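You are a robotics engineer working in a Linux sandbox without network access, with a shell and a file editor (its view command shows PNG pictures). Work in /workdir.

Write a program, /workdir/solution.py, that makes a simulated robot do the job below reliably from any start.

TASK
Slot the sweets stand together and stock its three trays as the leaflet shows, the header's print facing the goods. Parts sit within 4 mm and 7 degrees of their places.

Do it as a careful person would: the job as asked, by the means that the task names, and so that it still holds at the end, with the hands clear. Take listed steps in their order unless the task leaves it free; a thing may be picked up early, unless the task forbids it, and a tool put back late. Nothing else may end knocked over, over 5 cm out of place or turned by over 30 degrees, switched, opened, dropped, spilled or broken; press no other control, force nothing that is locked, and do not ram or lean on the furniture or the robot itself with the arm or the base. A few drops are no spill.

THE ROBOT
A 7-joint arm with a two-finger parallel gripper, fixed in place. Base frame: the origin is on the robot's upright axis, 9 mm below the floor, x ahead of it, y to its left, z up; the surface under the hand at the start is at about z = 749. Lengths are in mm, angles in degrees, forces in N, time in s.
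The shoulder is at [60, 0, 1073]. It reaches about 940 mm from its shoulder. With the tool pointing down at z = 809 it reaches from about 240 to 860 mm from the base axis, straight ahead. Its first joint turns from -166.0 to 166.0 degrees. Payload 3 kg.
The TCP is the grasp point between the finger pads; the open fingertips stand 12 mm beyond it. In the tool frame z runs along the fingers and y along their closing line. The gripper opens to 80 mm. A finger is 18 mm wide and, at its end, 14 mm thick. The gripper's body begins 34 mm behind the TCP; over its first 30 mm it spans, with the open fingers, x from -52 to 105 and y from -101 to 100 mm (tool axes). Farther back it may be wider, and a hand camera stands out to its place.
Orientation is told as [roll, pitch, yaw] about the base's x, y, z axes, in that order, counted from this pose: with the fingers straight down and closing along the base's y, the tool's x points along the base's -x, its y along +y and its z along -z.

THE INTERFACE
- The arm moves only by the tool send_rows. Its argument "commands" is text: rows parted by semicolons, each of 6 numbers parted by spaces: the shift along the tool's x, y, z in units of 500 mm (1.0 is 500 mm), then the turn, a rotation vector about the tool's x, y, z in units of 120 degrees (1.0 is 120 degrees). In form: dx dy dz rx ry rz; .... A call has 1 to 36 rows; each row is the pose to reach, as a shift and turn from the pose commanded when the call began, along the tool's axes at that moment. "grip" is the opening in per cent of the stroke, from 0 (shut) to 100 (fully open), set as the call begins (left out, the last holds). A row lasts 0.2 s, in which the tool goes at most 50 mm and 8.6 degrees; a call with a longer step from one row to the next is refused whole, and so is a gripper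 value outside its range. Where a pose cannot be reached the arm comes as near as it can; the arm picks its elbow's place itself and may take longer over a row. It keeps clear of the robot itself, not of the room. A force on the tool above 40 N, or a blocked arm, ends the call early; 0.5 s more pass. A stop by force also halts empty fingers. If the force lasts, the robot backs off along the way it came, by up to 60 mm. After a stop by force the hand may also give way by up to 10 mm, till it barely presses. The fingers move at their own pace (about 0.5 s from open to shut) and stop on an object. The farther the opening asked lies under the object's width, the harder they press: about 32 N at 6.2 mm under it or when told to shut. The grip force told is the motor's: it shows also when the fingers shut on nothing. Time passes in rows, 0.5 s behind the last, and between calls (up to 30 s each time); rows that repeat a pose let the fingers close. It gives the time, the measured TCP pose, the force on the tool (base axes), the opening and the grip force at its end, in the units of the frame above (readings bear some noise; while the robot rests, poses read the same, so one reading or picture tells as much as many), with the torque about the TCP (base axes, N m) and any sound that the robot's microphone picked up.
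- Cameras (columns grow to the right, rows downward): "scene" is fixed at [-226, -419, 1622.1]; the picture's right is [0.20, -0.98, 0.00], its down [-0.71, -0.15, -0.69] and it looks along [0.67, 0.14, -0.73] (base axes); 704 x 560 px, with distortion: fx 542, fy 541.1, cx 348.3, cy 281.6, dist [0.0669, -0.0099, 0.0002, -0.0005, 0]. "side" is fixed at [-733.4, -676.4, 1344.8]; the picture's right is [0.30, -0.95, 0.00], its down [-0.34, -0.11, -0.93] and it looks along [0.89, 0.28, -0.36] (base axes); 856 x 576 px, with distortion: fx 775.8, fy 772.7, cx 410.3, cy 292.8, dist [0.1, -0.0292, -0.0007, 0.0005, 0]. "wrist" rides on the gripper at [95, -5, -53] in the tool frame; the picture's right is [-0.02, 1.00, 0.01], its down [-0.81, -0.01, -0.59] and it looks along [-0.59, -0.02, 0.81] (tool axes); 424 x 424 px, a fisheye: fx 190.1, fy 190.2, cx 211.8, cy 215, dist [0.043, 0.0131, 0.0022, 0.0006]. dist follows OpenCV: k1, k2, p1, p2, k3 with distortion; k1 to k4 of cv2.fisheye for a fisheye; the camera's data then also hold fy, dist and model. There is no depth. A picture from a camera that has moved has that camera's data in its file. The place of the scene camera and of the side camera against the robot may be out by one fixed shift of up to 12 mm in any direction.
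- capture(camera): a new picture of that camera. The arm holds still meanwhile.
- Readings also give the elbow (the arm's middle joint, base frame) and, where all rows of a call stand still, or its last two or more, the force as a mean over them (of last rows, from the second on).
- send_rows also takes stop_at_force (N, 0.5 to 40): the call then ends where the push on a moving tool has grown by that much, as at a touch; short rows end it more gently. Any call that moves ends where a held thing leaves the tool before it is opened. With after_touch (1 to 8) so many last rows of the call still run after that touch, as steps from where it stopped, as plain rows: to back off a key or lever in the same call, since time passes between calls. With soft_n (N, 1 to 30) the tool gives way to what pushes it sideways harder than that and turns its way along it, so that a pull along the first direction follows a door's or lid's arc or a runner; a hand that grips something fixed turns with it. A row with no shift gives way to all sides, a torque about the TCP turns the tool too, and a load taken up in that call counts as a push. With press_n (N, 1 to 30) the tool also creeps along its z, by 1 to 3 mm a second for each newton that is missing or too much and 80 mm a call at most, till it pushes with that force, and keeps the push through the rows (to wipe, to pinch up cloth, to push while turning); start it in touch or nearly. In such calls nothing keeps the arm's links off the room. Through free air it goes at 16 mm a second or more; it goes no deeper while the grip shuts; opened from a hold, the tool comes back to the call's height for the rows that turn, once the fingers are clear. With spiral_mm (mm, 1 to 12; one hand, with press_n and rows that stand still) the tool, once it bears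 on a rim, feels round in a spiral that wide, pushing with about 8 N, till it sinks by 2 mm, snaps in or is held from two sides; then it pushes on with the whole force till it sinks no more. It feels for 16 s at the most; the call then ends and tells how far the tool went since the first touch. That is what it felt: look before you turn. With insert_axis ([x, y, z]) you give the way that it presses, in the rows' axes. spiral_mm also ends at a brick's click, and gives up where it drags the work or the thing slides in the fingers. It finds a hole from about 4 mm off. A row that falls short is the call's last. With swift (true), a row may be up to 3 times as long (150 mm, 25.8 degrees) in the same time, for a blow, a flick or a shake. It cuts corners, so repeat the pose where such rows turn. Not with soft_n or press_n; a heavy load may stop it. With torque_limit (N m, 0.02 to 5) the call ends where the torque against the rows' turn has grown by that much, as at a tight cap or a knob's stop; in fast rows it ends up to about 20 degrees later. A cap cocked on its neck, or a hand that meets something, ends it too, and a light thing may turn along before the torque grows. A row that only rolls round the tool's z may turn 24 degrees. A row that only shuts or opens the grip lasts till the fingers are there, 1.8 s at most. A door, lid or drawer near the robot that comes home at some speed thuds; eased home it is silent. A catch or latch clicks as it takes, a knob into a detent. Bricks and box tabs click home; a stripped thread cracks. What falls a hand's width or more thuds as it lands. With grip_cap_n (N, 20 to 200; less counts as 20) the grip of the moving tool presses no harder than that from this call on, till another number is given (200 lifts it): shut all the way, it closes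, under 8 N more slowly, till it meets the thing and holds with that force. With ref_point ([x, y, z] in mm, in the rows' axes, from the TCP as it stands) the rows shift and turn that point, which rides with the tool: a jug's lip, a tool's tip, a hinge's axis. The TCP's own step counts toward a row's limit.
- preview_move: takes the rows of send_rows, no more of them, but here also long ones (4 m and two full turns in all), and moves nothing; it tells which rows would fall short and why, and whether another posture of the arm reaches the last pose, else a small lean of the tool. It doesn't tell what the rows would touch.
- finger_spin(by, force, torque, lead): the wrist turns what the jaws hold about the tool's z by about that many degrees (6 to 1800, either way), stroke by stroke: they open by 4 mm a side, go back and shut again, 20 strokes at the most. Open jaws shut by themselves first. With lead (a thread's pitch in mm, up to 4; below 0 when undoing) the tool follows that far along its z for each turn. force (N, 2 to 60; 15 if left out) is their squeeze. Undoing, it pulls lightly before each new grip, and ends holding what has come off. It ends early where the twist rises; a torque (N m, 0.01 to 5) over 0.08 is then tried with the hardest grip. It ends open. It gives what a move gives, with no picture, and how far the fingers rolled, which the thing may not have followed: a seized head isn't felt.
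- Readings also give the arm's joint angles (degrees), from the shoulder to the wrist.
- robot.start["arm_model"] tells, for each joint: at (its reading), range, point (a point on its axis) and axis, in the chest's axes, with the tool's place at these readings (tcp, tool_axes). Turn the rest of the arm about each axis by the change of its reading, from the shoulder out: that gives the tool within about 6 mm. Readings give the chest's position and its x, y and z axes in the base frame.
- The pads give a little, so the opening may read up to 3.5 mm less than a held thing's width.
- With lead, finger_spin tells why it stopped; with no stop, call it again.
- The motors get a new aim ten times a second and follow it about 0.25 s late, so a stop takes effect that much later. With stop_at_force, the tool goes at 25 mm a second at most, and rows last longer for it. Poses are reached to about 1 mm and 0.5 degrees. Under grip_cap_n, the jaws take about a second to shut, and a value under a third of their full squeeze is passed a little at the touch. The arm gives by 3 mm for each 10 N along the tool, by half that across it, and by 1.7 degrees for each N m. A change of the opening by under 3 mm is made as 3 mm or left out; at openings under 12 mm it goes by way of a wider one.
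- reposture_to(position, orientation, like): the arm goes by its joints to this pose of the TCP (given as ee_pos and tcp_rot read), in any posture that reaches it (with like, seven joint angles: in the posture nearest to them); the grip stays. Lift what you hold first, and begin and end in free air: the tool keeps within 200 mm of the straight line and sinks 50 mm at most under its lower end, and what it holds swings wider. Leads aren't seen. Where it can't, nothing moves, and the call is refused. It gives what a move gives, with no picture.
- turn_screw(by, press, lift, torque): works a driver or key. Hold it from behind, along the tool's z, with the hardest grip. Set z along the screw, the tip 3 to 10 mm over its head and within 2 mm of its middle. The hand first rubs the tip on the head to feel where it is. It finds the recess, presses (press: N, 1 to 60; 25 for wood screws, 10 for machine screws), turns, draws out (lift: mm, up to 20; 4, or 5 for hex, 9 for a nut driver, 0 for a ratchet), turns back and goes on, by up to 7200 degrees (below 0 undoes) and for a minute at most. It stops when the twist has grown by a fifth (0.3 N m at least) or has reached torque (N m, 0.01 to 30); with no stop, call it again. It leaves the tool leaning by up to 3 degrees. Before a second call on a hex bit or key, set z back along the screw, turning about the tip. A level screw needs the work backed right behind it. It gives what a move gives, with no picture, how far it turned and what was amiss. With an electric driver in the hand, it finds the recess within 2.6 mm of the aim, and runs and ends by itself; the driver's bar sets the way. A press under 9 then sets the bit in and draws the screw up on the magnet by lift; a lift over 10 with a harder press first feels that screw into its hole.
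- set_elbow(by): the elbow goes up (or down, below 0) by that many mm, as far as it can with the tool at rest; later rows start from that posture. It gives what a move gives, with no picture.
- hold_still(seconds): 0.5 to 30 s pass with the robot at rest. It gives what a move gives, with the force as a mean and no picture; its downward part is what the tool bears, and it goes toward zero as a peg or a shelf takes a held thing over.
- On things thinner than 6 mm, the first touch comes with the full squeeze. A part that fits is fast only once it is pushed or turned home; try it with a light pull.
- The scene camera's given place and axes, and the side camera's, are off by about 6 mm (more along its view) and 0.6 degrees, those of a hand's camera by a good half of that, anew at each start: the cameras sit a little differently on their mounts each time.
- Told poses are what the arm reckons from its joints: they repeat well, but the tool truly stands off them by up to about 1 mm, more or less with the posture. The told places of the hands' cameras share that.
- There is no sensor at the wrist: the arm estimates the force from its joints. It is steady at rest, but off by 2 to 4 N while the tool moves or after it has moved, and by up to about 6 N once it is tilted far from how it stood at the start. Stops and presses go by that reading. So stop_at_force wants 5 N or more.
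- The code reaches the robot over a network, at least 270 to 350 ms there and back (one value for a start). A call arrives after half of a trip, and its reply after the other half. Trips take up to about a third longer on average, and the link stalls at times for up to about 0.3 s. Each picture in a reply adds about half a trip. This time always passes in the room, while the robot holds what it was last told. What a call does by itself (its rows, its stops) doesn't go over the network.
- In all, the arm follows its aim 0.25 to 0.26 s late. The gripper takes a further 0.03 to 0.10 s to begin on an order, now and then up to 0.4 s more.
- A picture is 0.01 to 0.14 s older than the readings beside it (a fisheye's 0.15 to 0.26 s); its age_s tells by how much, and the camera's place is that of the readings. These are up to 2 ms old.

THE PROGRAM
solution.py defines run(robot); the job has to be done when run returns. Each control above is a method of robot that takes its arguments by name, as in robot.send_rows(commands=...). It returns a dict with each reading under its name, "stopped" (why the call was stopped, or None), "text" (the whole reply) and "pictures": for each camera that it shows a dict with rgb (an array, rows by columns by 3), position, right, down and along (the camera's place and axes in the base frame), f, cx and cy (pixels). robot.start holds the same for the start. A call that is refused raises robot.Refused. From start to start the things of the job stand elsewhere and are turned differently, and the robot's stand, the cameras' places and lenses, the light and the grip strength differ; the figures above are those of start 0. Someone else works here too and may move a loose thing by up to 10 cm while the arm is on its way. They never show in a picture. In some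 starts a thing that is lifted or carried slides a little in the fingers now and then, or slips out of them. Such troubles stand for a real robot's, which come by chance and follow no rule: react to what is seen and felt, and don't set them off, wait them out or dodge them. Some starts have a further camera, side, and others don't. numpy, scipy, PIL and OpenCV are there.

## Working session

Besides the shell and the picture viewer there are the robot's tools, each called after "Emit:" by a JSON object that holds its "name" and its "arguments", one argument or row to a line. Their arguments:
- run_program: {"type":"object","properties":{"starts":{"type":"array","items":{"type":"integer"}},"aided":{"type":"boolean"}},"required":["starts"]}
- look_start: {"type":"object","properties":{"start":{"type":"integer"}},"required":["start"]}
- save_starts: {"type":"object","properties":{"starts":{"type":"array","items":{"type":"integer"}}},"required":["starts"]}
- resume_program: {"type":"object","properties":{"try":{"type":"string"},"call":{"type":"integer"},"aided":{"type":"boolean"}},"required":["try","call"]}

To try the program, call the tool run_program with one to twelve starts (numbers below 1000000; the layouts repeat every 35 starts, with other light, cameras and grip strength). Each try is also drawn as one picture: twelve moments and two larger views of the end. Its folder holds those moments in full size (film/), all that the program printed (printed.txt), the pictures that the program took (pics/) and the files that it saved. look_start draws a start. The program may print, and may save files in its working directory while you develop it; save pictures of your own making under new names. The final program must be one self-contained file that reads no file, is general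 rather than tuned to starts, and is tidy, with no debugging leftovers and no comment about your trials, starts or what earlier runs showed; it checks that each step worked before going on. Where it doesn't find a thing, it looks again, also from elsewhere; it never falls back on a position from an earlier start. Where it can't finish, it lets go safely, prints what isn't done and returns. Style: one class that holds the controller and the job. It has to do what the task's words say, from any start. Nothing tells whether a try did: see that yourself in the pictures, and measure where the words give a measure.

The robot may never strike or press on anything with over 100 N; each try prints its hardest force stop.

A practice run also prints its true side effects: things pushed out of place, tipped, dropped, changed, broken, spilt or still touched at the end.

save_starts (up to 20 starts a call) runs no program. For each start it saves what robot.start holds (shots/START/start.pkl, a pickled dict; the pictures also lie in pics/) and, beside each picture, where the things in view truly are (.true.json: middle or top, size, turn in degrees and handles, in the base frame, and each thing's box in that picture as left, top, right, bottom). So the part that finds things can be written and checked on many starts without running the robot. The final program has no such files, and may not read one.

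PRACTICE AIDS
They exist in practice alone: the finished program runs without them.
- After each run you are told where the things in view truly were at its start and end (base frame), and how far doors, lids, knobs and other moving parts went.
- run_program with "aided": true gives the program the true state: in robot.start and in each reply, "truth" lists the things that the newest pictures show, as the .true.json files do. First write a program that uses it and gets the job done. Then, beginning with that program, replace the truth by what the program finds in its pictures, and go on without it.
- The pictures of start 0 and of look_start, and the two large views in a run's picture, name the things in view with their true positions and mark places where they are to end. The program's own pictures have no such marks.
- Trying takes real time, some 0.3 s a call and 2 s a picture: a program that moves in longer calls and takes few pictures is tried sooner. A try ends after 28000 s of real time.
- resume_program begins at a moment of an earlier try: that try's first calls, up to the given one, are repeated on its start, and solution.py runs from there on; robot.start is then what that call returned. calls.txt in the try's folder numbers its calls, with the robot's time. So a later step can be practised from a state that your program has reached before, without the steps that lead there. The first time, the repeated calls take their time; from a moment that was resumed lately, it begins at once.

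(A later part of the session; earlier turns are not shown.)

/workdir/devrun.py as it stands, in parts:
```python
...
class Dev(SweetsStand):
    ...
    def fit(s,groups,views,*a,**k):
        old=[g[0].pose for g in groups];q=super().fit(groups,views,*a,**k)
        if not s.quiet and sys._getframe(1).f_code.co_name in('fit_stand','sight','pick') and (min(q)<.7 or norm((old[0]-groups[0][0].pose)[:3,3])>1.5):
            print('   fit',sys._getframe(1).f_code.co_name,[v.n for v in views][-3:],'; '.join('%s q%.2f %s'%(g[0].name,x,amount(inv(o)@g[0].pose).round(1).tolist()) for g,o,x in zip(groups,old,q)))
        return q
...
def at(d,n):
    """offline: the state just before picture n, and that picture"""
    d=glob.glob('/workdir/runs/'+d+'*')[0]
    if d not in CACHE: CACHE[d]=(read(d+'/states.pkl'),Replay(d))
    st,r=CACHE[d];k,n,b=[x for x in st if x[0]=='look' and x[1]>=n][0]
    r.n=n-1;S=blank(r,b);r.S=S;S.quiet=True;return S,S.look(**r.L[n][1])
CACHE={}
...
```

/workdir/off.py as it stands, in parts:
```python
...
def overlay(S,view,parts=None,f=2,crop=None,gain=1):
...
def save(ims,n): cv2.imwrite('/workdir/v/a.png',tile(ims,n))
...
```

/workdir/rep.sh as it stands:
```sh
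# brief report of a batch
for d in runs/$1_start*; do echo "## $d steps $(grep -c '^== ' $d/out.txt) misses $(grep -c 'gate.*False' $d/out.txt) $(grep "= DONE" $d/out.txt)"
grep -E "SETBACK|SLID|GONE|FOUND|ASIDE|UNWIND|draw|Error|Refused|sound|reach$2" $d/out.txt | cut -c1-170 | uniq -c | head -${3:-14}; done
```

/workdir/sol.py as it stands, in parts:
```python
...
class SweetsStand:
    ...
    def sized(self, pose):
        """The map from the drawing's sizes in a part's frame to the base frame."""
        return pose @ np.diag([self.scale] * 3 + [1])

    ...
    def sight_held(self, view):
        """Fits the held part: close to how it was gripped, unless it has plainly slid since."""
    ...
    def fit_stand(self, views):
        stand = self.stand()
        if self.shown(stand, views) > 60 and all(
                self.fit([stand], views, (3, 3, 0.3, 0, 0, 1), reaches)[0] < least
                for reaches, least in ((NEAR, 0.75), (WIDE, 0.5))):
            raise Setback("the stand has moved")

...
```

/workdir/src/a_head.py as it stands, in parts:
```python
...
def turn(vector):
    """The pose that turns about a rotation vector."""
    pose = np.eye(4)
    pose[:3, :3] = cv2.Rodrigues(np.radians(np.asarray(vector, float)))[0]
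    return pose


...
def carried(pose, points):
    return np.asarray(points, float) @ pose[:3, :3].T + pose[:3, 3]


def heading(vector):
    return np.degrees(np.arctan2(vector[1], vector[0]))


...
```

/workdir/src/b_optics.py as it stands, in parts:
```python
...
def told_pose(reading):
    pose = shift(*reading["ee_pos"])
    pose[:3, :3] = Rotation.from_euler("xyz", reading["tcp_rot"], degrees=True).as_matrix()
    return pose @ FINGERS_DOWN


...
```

Emit:
{"name": "run_program", "arguments": {
  "starts": [4,8,9,10,11,12],
  "aided": true
}}

```text
start 4: the program ran to its end; ended at 1156 s after 484 calls; force stops 0; side effects: st sign is still touched; picture: runs/018_start4/film.png
truly, at the start (base frame, mm): side board middle [172.0, 747.0, 841.0], turned 39.0 degrees; side board middle [199.0, 769.0, 841.0], turned 39.0 degrees; white stand tray middle [69.0, 642.0, 757.0], turned -42.0 degrees; mint gum pack middle [641.0, 468.0, 776.0], turned -127.0 degrees; mint gum pack middle [369.0, 145.0, 776.0], turned -47.0 degrees; lemon drop pack middle [739.0, 251.0, 776.0], turned 76.0 degrees; cherry drop pack middle [613.0, -27.0, 776.0], turned -87.0 degrees; cherry drop pack middle [568.0, 182.0, 776.0], turned -40.0 degrees; black stand tray middle [47.0, 557.0, 757.0], turned -46.0 degrees; hazelnut tube middle [191.0, 421.0, 784.0], turned -11.0 degrees; peanut tube middle [428.0, 147.0, 784.0], turned 109.0 degrees; raisin tube middle [625.0, 262.0, 784.0], turned -79.0 degrees; peanut tube middle [645.0, 109.0, 784.0], turned -127.0 degrees; hazelnut tube middle [778.0, 152.0, 784.0], turned 139.0 degrees; brown stand tray middle [115.0, 708.0, 757.0], turned -46.0 degrees; rose delight pack middle [485.0, 299.0, 783.0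], turned 148.0 degrees
truly, at the end (base frame, mm): side board middle [443.0, 378.0, 840.0], turned -83.0 degrees; side board middle [411.0, 619.0, 840.0], turned -83.0 degrees; white stand tray middle [361.0, 488.0, 787.0], turned -82.0 degrees; mint gum pack middle [355.0, 533.0, 811.0], turned -82.0 degrees; mint gum pack middle [350.0, 577.0, 811.0], turned -82.0 degrees; lemon drop pack middle [360.0, 489.0, 812.0], turned 98.0 degrees; cherry drop pack middle [374.0, 400.0, 812.0], turned 98.0 degrees; cherry drop pack middle [367.0, 444.0, 812.0], turned 97.0 degrees; black stand tray middle [413.0, 496.0, 817.0], turned -82.0 degrees; hazelnut tube middle [426.0, 407.0, 849.0], turned 157.0 degrees; peanut tube middle [420.0, 452.0, 849.0], turned 136.0 degrees; raisin tube middle [413.0, 496.0, 849.0], turned -53.0 degrees; peanut tube middle [408.0, 541.0, 849.0], turned 101.0 degrees; hazelnut tube middle [402.0, 586.0, 849.0], turned 158.0 degrees; brown stand tray middle [464.0, 504.0, 846.0], turned -82.0 degrees; rose delight pack middle [454.0, 588.0, 878.0], turned 98.0 degrees

start 8: the program ran to its end; ended at 1069 s after 439 calls; force stops 0; side effects: none; picture: runs/018_start8/film.png
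truly, at the start (base frame, mm): side board middle [725.0, 313.0, 833.0], turned -31.0 degrees; side board middle [755.0, 295.0, 833.0], turned -31.0 degrees; white stand tray middle [421.0, 431.0, 748.0], turned -69.0 degrees; mint gum pack middle [682.0, -230.0, 768.0], turned -135.0 degrees; mint gum pack middle [592.0, -454.0, 768.0], turned 45.0 degrees; lemon drop pack middle [732.0, -64.0, 768.0], turned 133.0 degrees; cherry drop pack middle [489.0, -200.0, 768.0], turned -98.0 degrees; cherry drop pack middle [763.0, -10.0, 768.0], turned 140.0 degrees; black stand tray middle [322.0, 370.0, 748.0], turned -81.0 degrees; hazelnut tube middle [568.0, -139.0, 776.0], turned 168.0 degrees; peanut tube middle [561.0, -196.0, 776.0], turned 52.0 degrees; raisin tube middle [433.0, -301.0, 776.0], turned 80.0 degrees; peanut tube middle [527.0, -317.0, 776.0], turned -15.0 degrees; hazelnut tube middle [406.0, 138.0, 776.0], turned 178.0 degrees; brown stand tray middle [517.0, 408.0, 748.0], turned -62.0 degrees; rose delight pack middle [673.0, -144.0, 775.0], turned 176.0 degrees
truly, at the end (base frame, mm): side board middle [543.0, 198.0, 832.0], turned 98.0 degrees; side board middle [576.0, -43.0, 832.0], turned 98.0 degrees; white stand tray middle [625.0, 86.0, 778.0], turned -82.0 degrees; mint gum pack middle [632.0, 42.0, 803.0], turned 98.0 degrees; mint gum pack middle [637.0, -2.0, 803.0], turned 98.0 degrees; lemon drop pack middle [626.0, 87.0, 803.0], turned -82.0 degrees; cherry drop pack middle [613.0, 175.0, 803.0], turned 98.0 degrees; cherry drop pack middle [620.0, 131.0, 803.0], turned -82.0 degrees; black stand tray middle [573.0, 80.0, 808.0], turned -82.0 degrees; hazelnut tube middle [561.0, 169.0, 841.0], turned -114.0 degrees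; peanut tube middle [567.0, 124.0, 841.0], turned 160.0 degrees; raisin tube middle [573.0, 81.0, 841.0], turned 147.0 degrees; peanut tube middle [579.0, 36.0, 841.0], turned 52.0 degrees; hazelnut tube middle [586.0, -9.0, 841.0], turned -24.0 degrees; brown stand tray middle [522.0, 72.0, 838.0], turned -82.0 degrees; rose delight pack middle [534.0, -12.0, 870.0], turned -83.0 degrees

start 9: the program ran to its end; ended at 1316 s after 527 calls; force stops 0; side effects: none; picture: runs/018_start9/film.png
truly, at the start (base frame, mm): side board middle [305.0, 758.0, 836.0], turned 44.0 degrees; side board middle [330.0, 783.0, 836.0], turned 44.0 degrees; white stand tray middle [210.0, 727.0, 751.0], turned 124.0 degrees; mint gum pack middle [491.0, 255.0, 771.0], turned -19.0 degrees; mint gum pack middle [564.0, 405.0, 771.0], turned -44.0 degrees; lemon drop pack middle [377.0, 175.0, 771.0], turned -140.0 degrees; cherry drop pack middle [509.0, 185.0, 771.0], turned -139.0 degrees; cherry drop pack middle [570.0, 184.0, 771.0], turned 8.0 degrees; black stand tray middle [31.0, 629.0, 751.0], turned 116.0 degrees; hazelnut tube middle [493.0, 67.0, 779.0], turned 180.0 degrees; peanut tube middle [303.0, 193.0, 779.0], turned -135.0 degrees; raisin tube middle [711.0, 186.0, 779.0], turned 155.0 degrees; peanut tube middle [592.0, 29.0, 779.0], turned -163.0 degrees; hazelnut tube middle [422.0, 142.0, 779.0], turned 8.0 degrees; brown stand tray middle [97.0, 669.0, 751.0], turned 115.0 degrees; rose delight pack middle [554.0, 119.0, 778.0], turned 42.0 degrees
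truly, at the end (base frame, mm): side board middle [419.0, 346.0, 835.0], turned -67.0 degrees; side board middle [323.0, 570.0, 835.0], turned -67.0 degrees; white stand tray middle [311.0, 431.0, 781.0], turned 113.0 degrees; mint gum pack middle [276.0, 513.0, 806.0], turned -67.0 degrees; mint gum pack middle [294.0, 473.0, 806.0], turned -68.0 degrees; lemon drop pack middle [312.0, 431.0, 806.0], turned -66.0 degrees; cherry drop pack middle [329.0, 390.0, 806.0], turned -67.0 degrees; cherry drop pack middle [346.0, 350.0, 806.0], turned 114.0 degrees; black stand tray middle [359.0, 452.0, 811.0], turned 113.0 degrees; hazelnut tube middle [393.0, 368.0, 844.0], turned 112.0 degrees; peanut tube middle [377.0, 411.0, 844.0], turned 68.0 degrees; raisin tube middle [360.0, 452.0, 844.0], turned -102.0 degrees; peanut tube middle [341.0, 494.0, 844.0], turned -101.0 degrees; hazelnut tube middle [324.0, 535.0, 844.0], turned 22.0 degrees; brown stand tray middle [405.0, 473.0, 841.0], turned 113.0 degrees; rose delight pack middle [372.0, 550.0, 873.0], turned -66.0 degrees

start 10: the program ran to its end; ended at 180 s after 56 calls; force stops 0; side effects: none; picture: runs/018_start10/film.png
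truly, at the start (base frame, mm): side board middle [703.0, 552.0, 825.0], turned 12.0 degrees; side board middle [735.0, 559.0, 825.0], turned 12.0 degrees; white stand tray middle [410.0, 540.0, 747.0], turned -90.0 degrees; mint gum pack middle [560.0, -180.0, 765.0], turned 156.0 degrees; mint gum pack middle [731.0, -59.0, 765.0], turned -160.0 degrees; lemon drop pack middle [783.0, 126.0, 765.0], turned -91.0 degrees; cherry drop pack middle [636.0, -307.0, 765.0], turned 167.0 degrees; cherry drop pack middle [789.0, -101.0, 765.0], turned 105.0 degrees; black stand tray middle [306.0, 527.0, 747.0], turned -81.0 degrees; hazelnut tube middle [717.0, 334.0, 772.0], turned -175.0 degrees; peanut tube middle [756.0, -196.0, 772.0], turned 48.0 degrees; raisin tube middle [777.0, 61.0, 772.0], turned 1.0 degrees; peanut tube middle [600.0, -118.0, 772.0], turned 83.0 degrees; hazelnut tube middle [542.0, -42.0, 772.0], turned -134.0 degrees; brown stand tray middle [522.0, 586.0, 747.0], turned -81.0 degrees; rose delight pack middle [486.0, 22.0, 772.0], turned 117.0 degrees
truly, at the end (base frame, mm): side board middle [703.0, 552.0, 825.0], turned 12.0 degrees; side board middle [735.0, 559.0, 825.0], turned 12.0 degrees; white stand tray middle [410.0, 540.0, 747.0], turned -90.0 degrees; mint gum pack middle [560.0, -180.0, 765.0], turned 156.0 degrees; mint gum pack middle [731.0, -59.0, 765.0], turned -160.0 degrees; lemon drop pack middle [783.0, 126.0, 765.0], turned -91.0 degrees; cherry drop pack middle [636.0, -307.0, 765.0], turned 167.0 degrees; cherry drop pack middle [789.0, -101.0, 765.0], turned 105.0 degrees; black stand tray middle [306.0, 527.0, 747.0], turned -81.0 degrees; hazelnut tube middle [717.0, 334.0, 772.0], turned -175.0 degrees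; peanut tube middle [756.0, -196.0, 772.0], turned 48.0 degrees; raisin tube middle [777.0, 61.0, 772.0], turned 1.0 degrees; peanut tube middle [600.0, -118.0, 772.0], turned 83.0 degrees; hazelnut tube middle [542.0, -42.0, 772.0], turned -134.0 degrees; brown stand tray middle [522.0, 586.0, 747.0], turned -81.0 degrees; rose delight pack middle [486.0, 22.0, 772.0], turned 117.0 degrees

start 11: the program ran to its end; ended at 560 s after 229 calls; force stops 0; side effects: none; picture: runs/018_start11/film.png
truly, at the start (base frame, mm): side board middle [230.0, 793.0, 825.0], turned 46.0 degrees; side board middle [254.0, 818.0, 825.0], turned 46.0 degrees; white stand tray middle [34.0, 590.0, 742.0], turned -36.0 degrees; mint gum pack middle [532.0, 618.0, 761.0], turned 63.0 degrees; mint gum pack middle [811.0, 217.0, 761.0], turned 122.0 degrees; lemon drop pack middle [562.0, 399.0, 761.0], turned -105.0 degrees; cherry drop pack middle [558.0, 103.0, 761.0], turned 170.0 degrees; cherry drop pack middle [337.0, 370.0, 761.0], turned -89.0 degrees; black stand tray middle [141.0, 733.0, 742.0], turned -28.0 degrees; hazelnut tube middle [630.0, 240.0, 769.0], turned 87.0 degrees; peanut tube middle [724.0, 390.0, 769.0], turned -139.0 degrees; raisin tube middle [684.0, 126.0, 769.0], turned 166.0 degrees; peanut tube middle [765.0, 323.0, 769.0], turned -140.0 degrees; hazelnut tube middle [653.0, 73.0, 769.0], turned -85.0 degrees; brown stand tray middle [49.0, 688.0, 742.0], turned 147.0 degrees; rose delight pack middle [535.0, 273.0, 768.0], turned -144.0 degrees
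truly, at the end (base frame, mm): side board middle [492.0, 451.0, 824.0], turned -42.0 degrees; side board middle [313.0, 612.0, 824.0], turned -42.0 degrees; white stand tray middle [359.0, 483.0, 771.0], turned -42.0 degrees; mint gum pack middle [228.0, 434.0, 761.0], turned 90.0 degrees; mint gum pack middle [811.0, 217.0, 761.0], turned 122.0 degrees; lemon drop pack middle [562.0, 399.0, 761.0], turned -105.0 degrees; cherry drop pack middle [558.0, 103.0, 761.0], turned 170.0 degrees; cherry drop pack middle [337.0, 370.0, 761.0], turned -89.0 degrees; black stand tray middle [394.0, 521.0, 801.0], turned -42.0 degrees; hazelnut tube middle [630.0, 240.0, 769.0], turned 87.0 degrees; peanut tube middle [724.0, 390.0, 769.0], turned -139.0 degrees; raisin tube middle [684.0, 126.0, 769.0], turned 166.0 degrees; peanut tube middle [765.0, 323.0, 769.0], turned -140.0 degrees; hazelnut tube middle [653.0, 73.0, 769.0], turned -85.0 degrees; brown stand tray middle [428.0, 559.0, 830.0], turned 138.0 degrees; rose delight pack middle [535.0, 273.0, 768.0], turned -144.0 degrees

start 12: the program ran to its end; ended at 709 s after 293 calls; force stops 0; side effects: none; picture: runs/018_start12/film.png
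truly, at the start (base frame, mm): side board middle [445.0, 588.0, 836.0], turned 23.0 degrees; side board middle [475.0, 601.0, 836.0], turned 23.0 degrees; white stand tray middle [124.0, 419.0, 756.0], turned -55.0 degrees; mint gum pack middle [653.0, 229.0, 775.0], turned 112.0 degrees; mint gum pack middle [527.0, 49.0, 775.0], turned 173.0 degrees; lemon drop pack middle [586.0, 166.0, 775.0], turned -154.0 degrees; cherry drop pack middle [686.0, 110.0, 775.0], turned 93.0 degrees; cherry drop pack middle [657.0, -25.0, 775.0], turned -47.0 degrees; black stand tray middle [211.0, 529.0, 756.0], turned -63.0 degrees; hazelnut tube middle [687.0, -110.0, 782.0], turned 38.0 degrees; peanut tube middle [637.0, 60.0, 782.0], turned -51.0 degrees; raisin tube middle [743.0, -61.0, 782.0], turned 140.0 degrees; peanut tube middle [635.0, 286.0, 782.0], turned -116.0 degrees; hazelnut tube middle [375.0, 75.0, 782.0], turned 72.0 degrees; brown stand tray middle [256.0, 602.0, 756.0], turned -62.0 degrees; rose delight pack middle [377.0, 138.0, 782.0], turned -146.0 degrees
truly, at the end (base frame, mm): side board middle [488.0, 233.0, 835.0], turned -53.0 degrees; side board middle [350.0, 417.0, 835.0], turned -53.0 degrees; white stand tray middle [369.0, 288.0, 785.0], turned -53.0 degrees; mint gum pack middle [344.0, 322.0, 808.0], turned 127.0 degrees; mint gum pack middle [319.0, 356.0, 808.0], turned 127.0 degrees; lemon drop pack middle [369.0, 288.0, 808.0], turned -53.0 degrees; cherry drop pack middle [686.0, 110.0, 775.0], turned 93.0 degrees; cherry drop pack middle [394.0, 254.0, 808.0], turned 128.0 degrees; black stand tray middle [408.0, 317.0, 813.0], turned -53.0 degrees; hazelnut tube middle [687.0, -110.0, 782.0], turned 38.0 degrees;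 peanut tube middle [637.0, 60.0, 782.0], turned -51.0 degrees; raisin tube middle [743.0, -61.0, 782.0], turned 140.0 degrees; peanut tube middle [635.0, 286.0, 782.0], turned -116.0 degrees; hazelnut tube middle [375.0, 75.0, 782.0], turned 72.0 degrees; brown stand tray middle [447.0, 347.0, 841.0], turned -53.0 degrees; rose delight pack middle [377.0, 138.0, 782.0], turned -146.0 degrees
```

```bash
cd /workdir; sh rep.sh 018
```

```text
## runs/018_start10 steps 6 misses 0 
      1 SETBACK cannot get hold of the side board
      1 FOUND True []
      1 SETBACK cannot get hold of the side board
      1 FOUND True []
      1 SETBACK cannot get hold of the side board
      1 FOUND True []
      1 SETBACK cannot get hold of the side board
      1 FOUND True []
      1 SETBACK cannot get hold of the side board
## runs/018_start11 steps 11 misses 0 
      1    draw [  0.   0.   0.   0.   0. -16.] 45.68978049565569 inf
      1 ASIDE mint pack True
      1 SETBACK the arm did not get where it should
      1 FOUND True []
      1 SETBACK the arm did not get where it should
      1 GONE [('rack', [255.0, 819.0])] 193
      2 FOUND True []
      1 SETBACK things have moved round the header
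      1 FOUND True []
      1 SETBACK things have moved round the header
      1 FOUND True []
      1 SETBACK things have moved round the header
## runs/018_start12 steps 15 misses 4 
      1 SETBACK the arm did not get where it should
      1 FOUND True []
      1 SETBACK things have moved round the header
      1 FOUND True []
      1 SETBACK things have moved round the header
      1 FOUND True []
      1 SETBACK things have moved round the header
      1 FOUND True []
      1    SLID 213 [-0.1, 0.2, 2.4, -0.1, -0.3, 0.1]
      1 SETBACK the cherry pack does not sit right
## runs/018_start4 steps 26 misses 6 
      1 SETBACK the side board does not sit right
      1 FOUND True []
      1    SLID 68 [-0.0, 0.0, 1.2, -0.0, -9.1, 0.0]
      1 GONE [('rose pack', [553.0, 491.0])] 223
      1 SETBACK things have moved round the mint pack
      1 FOUND True []
      1    SLID 239 [-0.6, -0.0, 2.3, 0.0, -0.2, 0.0]
      1    SLID 255 [0.0, -0.0, 4.3, 0.0, 0.8, -0.0]
      1    SLID 322 [-0.4, -0.1, 0.8, 0.0, -0.0, 0.0]
      1    SLID 436 [1.0, 0.2, 4.9, -0.1, 0.2, 0.0]
      1    SLID 452 [-0.3, 0.2, -0.7, -0.1, -1.9, 0.1]
      1 ASIDE rose pack True
      1 SETBACK something is in the way of the rose pack
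      1 FOUND True []
## runs/018_start8 steps 21 misses 7 
      1 UNWIND [-78.1, 33.8, 105.0, 131.0, -36.8, 64.3, -139.5]
      1 SETBACK the arm did not get where it should
      1 GONE [('black tray', [321.0, 370.0])] 117
      1 FOUND True [('black tray', [346.4, 374.2, 737.4, 0.0, 0.0, 9.8])]
      1 UNWIND [-24.4, -31.8, 73.7, 139.4, 37.2, 57.0, 43.3]
      1 UNWIND [51.9, 42.3, -56.1, 112.9, 40.4, 57.1, -33.5]
      1    SLID 252 [-0.0, 0.2, 1.8, 0.0, -0.4, 0.0]
      1    SLID 270 [-0.0, 0.1, 0.2, -0.0, -1.2, 0.0]
      1    SLID 306 [-1.2, -0.2, 0.9, 0.0, 1.8, 0.0]
      1    SLID 322 [-1.2, -0.2, 0.9, -0.0, 1.4, -0.0]
      1 SETBACK the arm did not get where it should
      1 GONE [('rose pack', [617.0, -47.0])] 373
      1 FOUND True [('rose pack', [679.4, -95.2, 737.4, 0.0, 0.0, 81.8])]
      1 SETBACK the rose pack slipped out
## runs/018_start9 steps 25 misses 6 
      1    draw [-13. -38.   0.   0.   0.  -8.] 32.177253999690876 inf
      2 ASIDE mint pack True
      1    SLID 88 [-0.5, 0.5, -1.1, 0.1, -2.7, 0.0]
      1 SETBACK the side board does not sit right
      1 FOUND True []
      5 ASIDE mint pack True
      1    SLID 269 [-0.1, 0.5, 0.8, -0.2, -2.6, 0.1]
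      1    SLID 448 [-0.4, 0.5, -0.5, -0.0, 0.3, 0.0]
      1    SLID 486 [-0.3, 0.6, -0.4, -0.0, 0.5, 0.0]
      1 ASIDE pistachio pack False
      1 SETBACK cannot get hold of the pistachio pack
      1 FOUND True []
      1 ASIDE pistachio pack False
      1 SETBACK cannot get hold of the pistachio pack
```

```bash
cd /workdir && grep -v "gate.*True\|stopped in row .*: F'" runs/018_start4/out.txt | cut -c1-200 | sed -n '3,22p'; echo ...;  grep -v "gate.*True\|stopped in row .*: F'" runs/018_start4/out.txt | cut -c1-220 | sed -n '/SLID 452/,/FAILED/p'
```

```text
== side board @27 t=89 cpu=35
   plan side board cost 15.7 open 6/10 rise 0.0 [19.9, 0.0, 83.6, 0.0, -20.0, 0.0] [769.0, 83.0, -239.0, 15.0, -14.0, 47.0]
   width 5.6 6.0 34.8
   off [ 0.7  0.6  6.  -0.1 -0.2  0.3] [-1.6, -2.4, 0.3]
   press 8.1 [ 462.   52. -271.   -0.    0.  -44.] [-0.2  1.2  1.4] [-6.3, -2.0, 19.7]
   sits side board [0.52 0.43 0.72 0.48] [ 1.7 -2.4  5.8] [-0.5 -4.5]
SETBACK the side board does not sit right
FOUND True []
== side board @60 t=170 cpu=38
   plan side board cost 11.8 open 18/10 rise 0.0 [76.7, 0.0, 171.2, 0.0, 0.0, 0.0] [568.0, 42.0, -140.0, -3.0, -3.0, -35.0]
   fit pick [63] side board q0.61 [-0.0, -0.0, 0.0, 0.0, 0.0, -0.1]
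   width 6.0 6.0 35.4
   SLID 68 [-0.0, 0.0, 1.2, -0.0, -9.1, 0.0]
   gate [0 0] [0. 0.] False [ 1.  -0.1 -3.3] 6.7
   off [ 0.6  0.1  2.   0.3  0.4 -0.2] [-0.4, -1.4, 13.0]
   press 8.0 [ 485.   49. -271.   -0.    0.  -41.] [ 0.8  0.7 -0.4] [-2.5, -3.6, 17.7]
   sits side board [0.97 0.62 0.81 0.61] [-0.1 -0.2 -0. ] [ 0.1 -0. ]
== side board @86 t=226 cpu=41
   plan side board cost 15.5 open 11/10 rise 0.0 [19.9, 0.0, 87.6, 0.0, -20.0, 0.0] [795.0, 81.0, -235.0, 15.0, -13.0, 48.0]
   width 5.6 6.0 34.8
...
   SLID 452 [-0.3, 0.2, -0.7, -0.1, -1.9, 0.1]
ASIDE rose pack True
== rose pack @455 t=1087 cpu=97
   plan rose pack cost 21.4 open 18/10 rise 10.6 [0.0, 0.0, 78.6, 0.0, -8.0, 0.0] [715.0, 30.0, -249.0, -4.0, -7.0, -30.0]
  !459 [-0.3, -2.9, -1.3] ['the forearm leant on something, up to 11 N', 'stops so far: 1', 'stopped in row 8: the arm was blocked (forearm on something outside)']
  !460 [-1.6, -2.9, -1.7] ['the forearm leant on something, up to 46 N', 'hardest press of base, trunk or arm so far: 46 N', 'stops so far: 2', 'stopped in row 5: the arm was blocked (forearm on something outside)']
SETBACK something is in the way of the rose pack
FOUND True []
== rose pack @467 t=1117 cpu=98
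   plan rose pack cost 21.4 open 18/10 rise 10.6 [0.0, 0.0, 78.6, 0.0, -8.0, 0.0] [715.0, 30.0, -249.0, -4.0, -7.0, -30.0]
  !471 [-0.8, -1.5, -1.5] ['the forearm leant on something, up to 46 N', 'hardest press of base, trunk or arm so far: 46 N', 'stops so far: 3', 'stopped in row 10: the arm was blocked (forearm on something outside)']
  !472 [-1.1, -1.6, 0.5] ['the forearm leant on something, up to 48 N', 'hardest press of base, trunk or arm so far: 47 N', 'stops so far: 4', 'stopped in row 4: the arm was blocked (forearm on something outside)']
SETBACK something is in the way of the rose pack
FOUND True []
== rose pack @479 t=1145 cpu=98
   plan rose pack cost 21.4 open 18/10 rise 10.6 [0.0, 0.0, 78.6, 0.0, -8.0, 0.0] [715.0, 30.0, -249.0, -4.0, -7.0, -30.0]
  !483 [-2.8, -0.6, -1.7] ['the forearm leant on something, up to 45 N', 'hardest press of base, trunk or arm so far: 47 N', 'stops so far: 5', 'stopped in row 10: the arm was blocked (forearm on something outside)']
  !484 [-3.8, -3.0, -2.3] ['the forearm leant on something, up to 47 N', 'hardest press of base, trunk or arm so far: 47 N', 'stops so far: 6', 'stopped in row 5: the arm was blocked (forearm on something outside)']
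SETBACK something is in the way of the rose pack
FAILED ~~~~~^^^^^^
```

View /workdir/runs/018_start4/film.png

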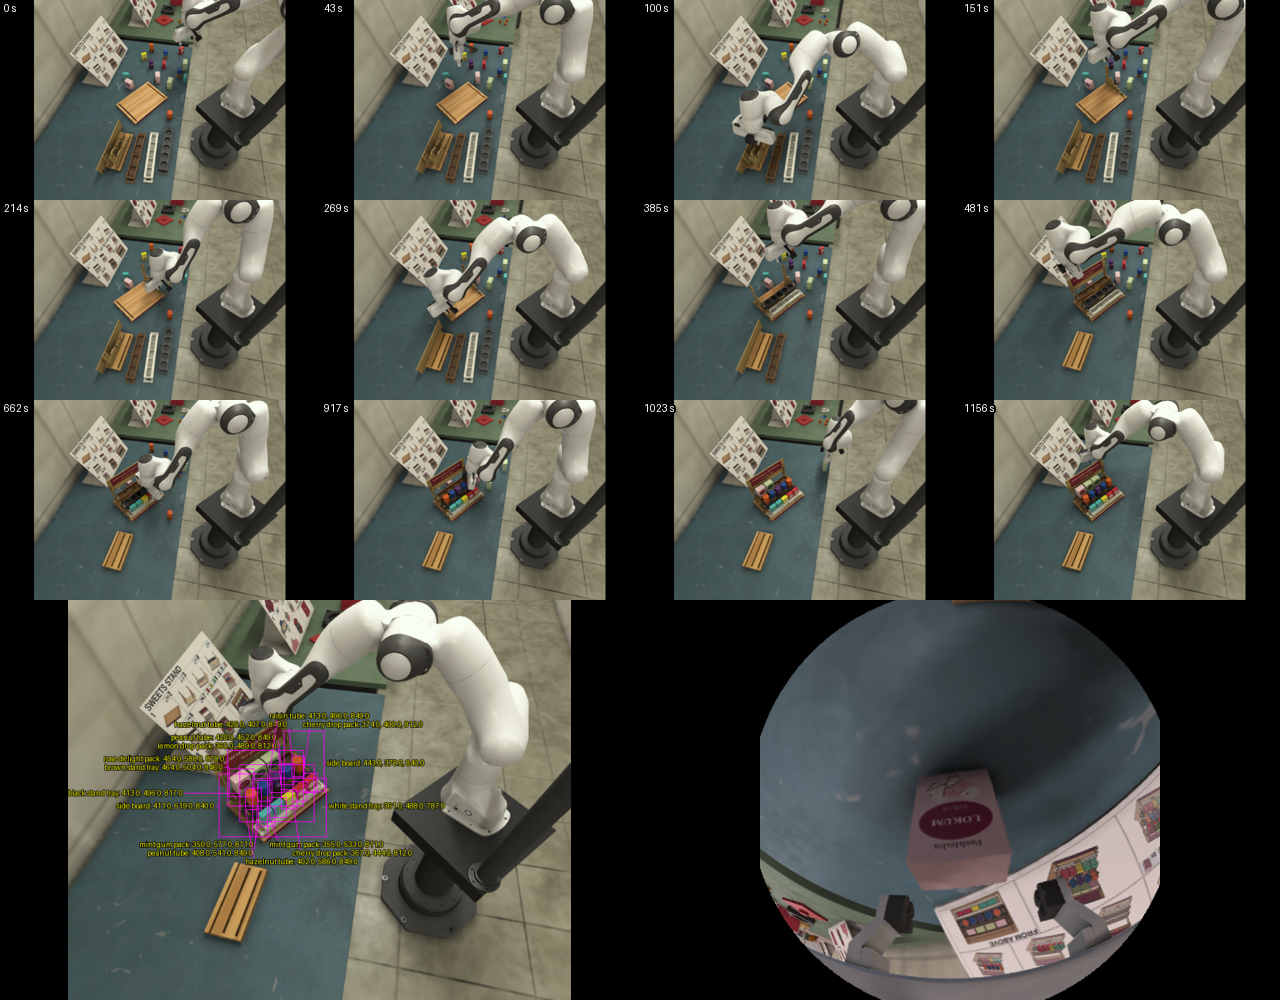

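```bash
cd /workdir && cat >> off.py <<'E'
def log(d): at(d,0);return CACHE[glob.glob('/workdir/runs/'+d+'*')[0]][1].L
def calls(d,a,b):
    for n,(m,k,o) in list(enumerate(log(d)))[a:b]:
        print(n,m[:4],{x:y for x,y in k.items() if x not in('commands','camera')},*([] if m=='capture' else [o['ee_pos'],o['tcp_rot'],o['ft_force'],o['width'],(o['stopped'] or '')[:30]]))
def true(d,n,name): return [(t['centre'],t['yaw'],t['tilt']) for t in log(d)[n][2].get('truth',[]) if name in t['name']]
E
cat > t1.py <<'E'
from off import *
d='018_start4'
S,v=at(d,457);o=log(d)[460][2];T=told_pose(o);top,w,e=S.arm(T);print(e.round(),o['elbow'],o['joint angles'])
h=[p for p in S.parts if p.name=='header'][0];c=carried(S.sized(h.pose),[0,-135,100]);R=turn(-heading(w-S.shoulder)*Z);print(carried(R,c-w).round(),carried(R,e-w).round())
calls(d,34,43)
S,v=at(d,38);S.sight_held(v);S.fit_stand([v]);print(v.n,carried(S.sized(S.held.pose),[0,0,90]).round(1),true(d,v.n,'board'),carried(S.sized(S.base.pose),[0,-122,0]).round(1))
E
python3 t1.py; for s in 8 11 12; do grep -B3 "SETBACK" runs/018_start$s/out.txt | grep -v FOUND | cut -c1-250 | head -14; echo; done
```

```text
[ 296.  142. 1248.] [280.1, 168.8, 1245.9] [41.1, 43.6, -12.1, 92.2, 7.1, 36.8, 27.6]
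[-18.  81. -56.] [-329.    0.  214.]
34 send {} [158.7, 762.4, 859.5] [0.2, -19.9, 129.2] [0.8, 1.3, -2.3] 5.6 
35 send {} [421.4, 389.2, 919.3] [-0.6, -19.3, 12.9] [-1.2, 0.1, -2.9] 5.6 
36 send {} [425.6, 372.9, 867.7] [0.0, -19.9, 8.0] [-1.5, -0.2, -1.2] 5.6 
37 capt {}
38 send {} [433.3, 373.9, 867.6] [0.0, -19.9, 8.0] [-3.0, -0.9, -2.1] 5.6 
39 send {'stop_at_force': 9} [433.7, 374.3, 851.6] [0.0, -19.9, 8.1] [-2.2, 0.0, -0.5] 5.6 
40 capt {}
41 send {'stop_at_force': 15.0} [432.9, 374.4, 843.7] [-0.1, -20.4, 8.1] [-3.4, -3.1, 6.9] 5.6 
42 send {'stop_at_force': 10} [432.5, 374.2, 839.7] [0.0, -20.5, 8.3] [-1.9, 0.1, -0.2] 5.6 stopped in row 6: the force on
40 [413.6 371.7 858. ] [([414.0, 371.0, 858.0], -82.0, 0), ([199.0, 769.0, 841.0], 39.0, 0)] [413.3 371.4 746.2]
   plan black tray cost 4.2 open 18/10 rise 0.0 [0.0, 0.0, 15.0, 0.0, 0.0, 90.0] [452.0, 55.0, -321.0, -0.0, 0.0, 44.0]
   width 47.9 47.9 44.4
  !110 [0.2, 1.6, -0.2] ['stopped in row 4: the held thing left the tool']
SETBACK the arm did not get where it should
--
   plan rose pack cost 11.8 open 18/10 rise 0.0 [0.0, 0.0, 62.2, 0.0, -35.0, 0.0] [630.0, -13.0, -273.0, 35.0, 5.0, 99.0]
   width 50.4 49.9 17.4
  !366 [0.1, 1.0, -0.4] ['heard: thud', 'stopped in row 12: the held thing left the tool']
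SETBACK the arm did not get where it should
GONE [('rose pack', [617.0, -47.0])] 373
SETBACK the rose pack slipped out
--
   plan pistachio pack cost 21.7 open 18/10 rise 10.6 [0.0, 0.0, 78.8, 0.0, -8.0, 180.0] [581.0, -41.0, -257.0, 2.0, -8.0, 11.0]
   width 50.0 49.9 17.7

   plan side board cost 13.2 open 6/10 rise 0.0 [19.7, 0.0, 82.9, 0.0, -20.0, 0.0] [833.0, 79.0, -254.0, 13.0, -15.0, 41.0]
   width 5.5 5.9 34.2
  !52 [0.8, -0.6, -0.1] ['stopped in row 3: the held thing left the tool']
SETBACK the arm did not get where it should
--
   plan header cost 23.5 open 18/10 rise 0.0 [0.0, 29.6, 89.8, 0.0, -30.0, -90.0] [847.0, 73.0, -247.0, 22.0, -20.0, 48.0]
   width 4.0 3.9 33.8
  !186 [0.5, -0.5, 0.9] ['stopped in row 6: the held thing left the tool']
SETBACK the arm did not get where it should
--
== header @205 t=492 cpu=60
   plan header cost 23.8 open 18/10 rise 0.0 [0.0, 29.6, 89.8, 0.0, -30.0, -90.0] [848.0, 73.0, -247.0, 22.0, -20.0, 48.0]
   fit pick [209] header q0.40 [0.3, 0.0, 0.0, 0.0, 0.0, 0.7]
SETBACK things have moved round the header

   plan header cost 4.1 open 18/10 rise 0.0 [0.0, -28.3, 85.8, 0.0, 0.0, -90.0] [773.0, 56.0, -236.0, -0.0, 0.0, 57.0]
   width 3.8 3.8 38.0
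  !158 [0.6, -0.4, -0.6] ['stopped in row 3: the held thing left the tool']
SETBACK the arm did not get where it should
--
== header @165 t=404 cpu=63
   plan header cost 4.1 open 18/10 rise 0.0 [0.0, -28.3, 85.8, 0.0, 0.0, -90.0] [773.0, 56.0, -236.0, -0.0, 0.0, 57.0]
   fit pick [168] header q0.48 [-0.2, -1.0, 0.0, 0.0, 0.0, 0.2]
SETBACK things have moved round the header
--
== header @175 t=430 cpu=65
   plan header cost 4.1 open 18/10 rise 0.0 [0.0, -28.3, 85.8, 0.0, 0.0, -90.0] [773.0, 56.0, -236.0, -0.0, 0.0, 57.0]
   fit pick [178] header q0.47 [-0.1, -1.4, 0.0, 0.0, 0.0, -0.0]
SETBACK things have moved round the header
```

```bash
cd /workdir && cat > t1.py <<'E'
from off import *
for d,ns in (('018_start8',(110,366)),('018_start11',(52,186)),('018_start12',(158,))):
    for n in ns: calls(d,n-2,n+1);print()
E
python3 t1.py; grep -v "gate.*True\|stopped in row .*: F'" runs/018_start8/out.txt | cut -c1-200 | sed -n '/!366/,$p' | grep -v '~\|\^' | head -40
```

```text
108 send {'grip': 0.0, 'grip_cap_n': 200} [321.4, 370.6, 752.3] [-0.3, -0.2, 98.1] [0.3, 0.7, 0.7] 47.9 
109 send {} [321.2, 370.7, 777.5] [-0.2, -0.2, 98.1] [0.3, -0.3, -2.1] 47.9 
110 send {} [350.7, 356.4, 841.1] [0.0, -0.1, 98.2] [0.2, 1.6, -0.2] 0.0 stopped in row 4: the held thi

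364 send {'grip': 0.0, 'grip_cap_n': 20} [673.0, -145.1, 800.0] [0.1, -34.9, 84.5] [-0.2, 1.8, -2.6] 50.4 
365 send {} [673.0, -145.7, 824.3] [0.1, -34.9, 84.6] [0.0, 1.5, -2.5] 50.4 
366 send {} [624.9, -88.6, 890.2] [-1.4, -25.3, 123.0] [0.1, 1.0, -0.4] 31.1 stopped in row 12: the held th

50 send {'grip': 0.0, 'grip_cap_n': 200} [216.0, 818.2, 819.0] [-0.4, -19.8, 121.7] [-0.2, -1.8, 0.8] 5.5 
51 send {} [215.8, 818.7, 844.7] [-0.5, -19.8, 121.7] [0.0, -0.7, 0.4] 5.5 
52 send {} [216.3, 818.2, 931.5] [-0.4, -19.8, 121.7] [0.8, -0.6, -0.1] 0.0 stopped in row 3: the held thi

184 send {'grip': 0.0, 'grip_cap_n': 200} [300.9, 813.2, 826.3] [-0.4, -30.0, 122.0] [0.2, -0.1, 1.1] 4.0 
185 send {} [300.3, 813.1, 851.4] [-0.4, -29.9, 122.0] [0.0, 0.1, -0.2] 4.0 
186 send {} [315.3, 795.4, 949.6] [4.2, -24.9, 107.2] [0.5, -0.5, 0.9] 0.0 stopped in row 6: the held thi

156 send {'grip': 0.0, 'grip_cap_n': 200} [493.8, 639.8, 836.7] [0.1, -0.1, 112.7] [0.7, -0.2, -1.2] 3.8 
157 send {} [493.2, 640.1, 861.9] [0.1, -0.2, 112.7] [0.9, 1.1, -0.6] 3.8 
158 send {} [495.1, 630.9, 920.8] [-0.2, 0.0, 107.7] [0.6, -0.4, -0.6] 0.0 stopped in row 3: the held thi

  !366 [0.1, 1.0, -0.4] ['heard: thud', 'stopped in row 12: the held thing left the tool']
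SETBACK the arm did not get where it should
GONE [('rose pack', [617.0, -47.0])] 373
FOUND True [('rose pack', [679.4, -95.2, 737.4, 0.0, 0.0, 81.8])]
SETBACK the rose pack slipped out
FOUND True []
== rose pack @383 t=944 cpu=93
   plan rose pack cost 12.3 open 18/10 rise 0.0 [0.0, 0.0, 62.2, 0.0, -35.0, 0.0] [627.0, -9.0, -273.0, 35.0, 0.0, 90.0]
   width 50.4 49.9 17.3
   SLID 393 [0.4, 0.2, 0.6, -0.0, -0.1, 0.0]
   gate [0 0] [0. 0.] False [-0.3  0.3 -0.9] 8.3
   gate [0 0] [0. 0.] False [-1.3  0.5 -1.2] 7.8
   gate [0 0] [-0.7  0.7] False [-0.7  1.7 -1.4] 8.4
   gate [0 0] [ 0.1 -1.4] False [-0.6 -1.  -1.7] 8.1
   gate [0 0] [1.1 1.4] False [-0.7  0.2 -1.3] stop
   SLID 411 [-0.3, 0.1, -0.5, 0.0, -3.8, 0.0]
   gate [0 0] [-2.  -0.3] False [-1.7 -0.8 -0.6] stop
   gate [0 0] [ 1.9 -1.2] False [ 0.1 -0.8 -0.5] stop
   off [-0.9  2.3 -0.3 -0.   0.3 -0.3] [-0.1, 1.5, 4.0]
   sits rose pack [0.98 0.66 0.68 0.46] [-1.5  2.2  0. ] [ 0.  -0.2]
== pistachio pack @422 t=1021 cpu=99
   plan pistachio pack cost 21.7 open 18/10 rise 10.6 [0.0, 0.0, 78.8, 0.0, -8.0, 180.0] [581.0, -41.0, -257.0, 2.0, -8.0, 11.0]
   width 50.0 49.9 17.7
  !430 [0.6, -0.2, 0.5] ['stopped in row 24: the held thing left the tool']
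SETBACK the arm did not get where it should
GONE [('pistachio pack', [559.0, -122.0])] 437
FOUND True [('pistachio pack', [556.0, -169.5, 737.4, 0.0, 0.0, 78.9])]
SETBACK the pistachio pack slipped out
FAILED f.put_back()
  File "/workdir/sol.py", line 1416, in put_back
    self.set_down(self.task, self.task.start @ inv(self.task.twin))
  File "/workdir/sol.py", line 1287, in set_down
    self.sight_held(self.look())
  File "/workdir/devrun.py", line 72, in sight_held
    g=s.grip;super().sight_held(v)
  File "/workdir/sol.py", line 1116, in sight_held
    raise Setback(f"the {part.name} slipped out")
sol.Setback: the pistachio pack slipped out
```

View /workdir/runs/018_start8/film.png

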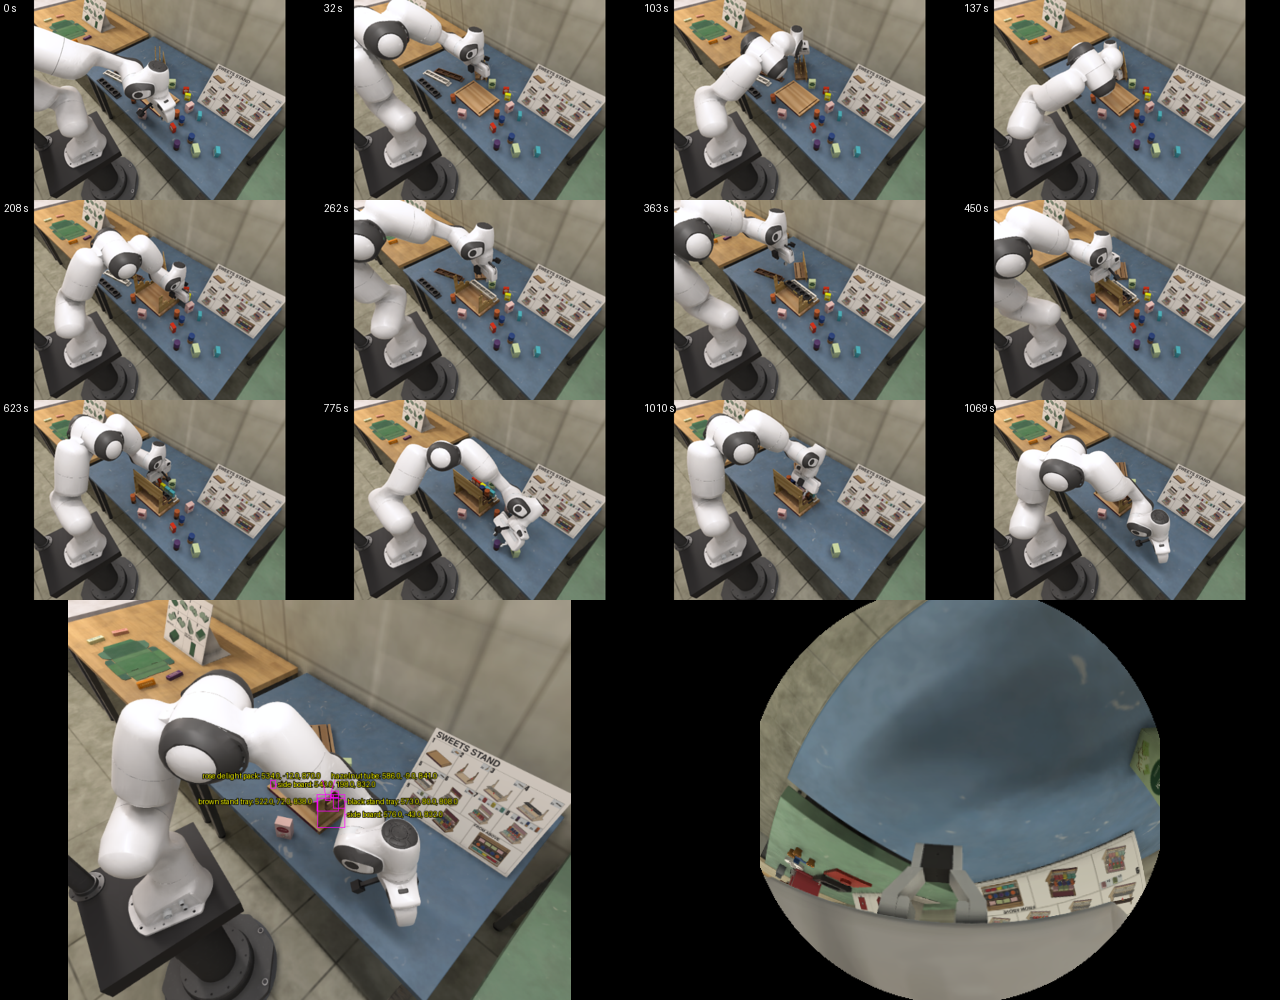

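```bash
cd /workdir && cat > t1.py <<'E'
from off import *
ims=[]
for d,ns in (('018_start12',(153,168)),('018_start11',(182,209))):
    for n in ns:
        S,v=at(d,n);h=[p for p in S.parts if p.name=='header'][0];print(S.fit([[h]],[v],(1,1,0,0,0,1),(4,3,2)));ims.append(overlay(S,v,f=2,crop=(20,20,404,404)))
save(ims,2)
E
python3 t1.py
```

```text
[0.99186167]
[0.48391205]
[0.8269236]
[0.40194123]
```

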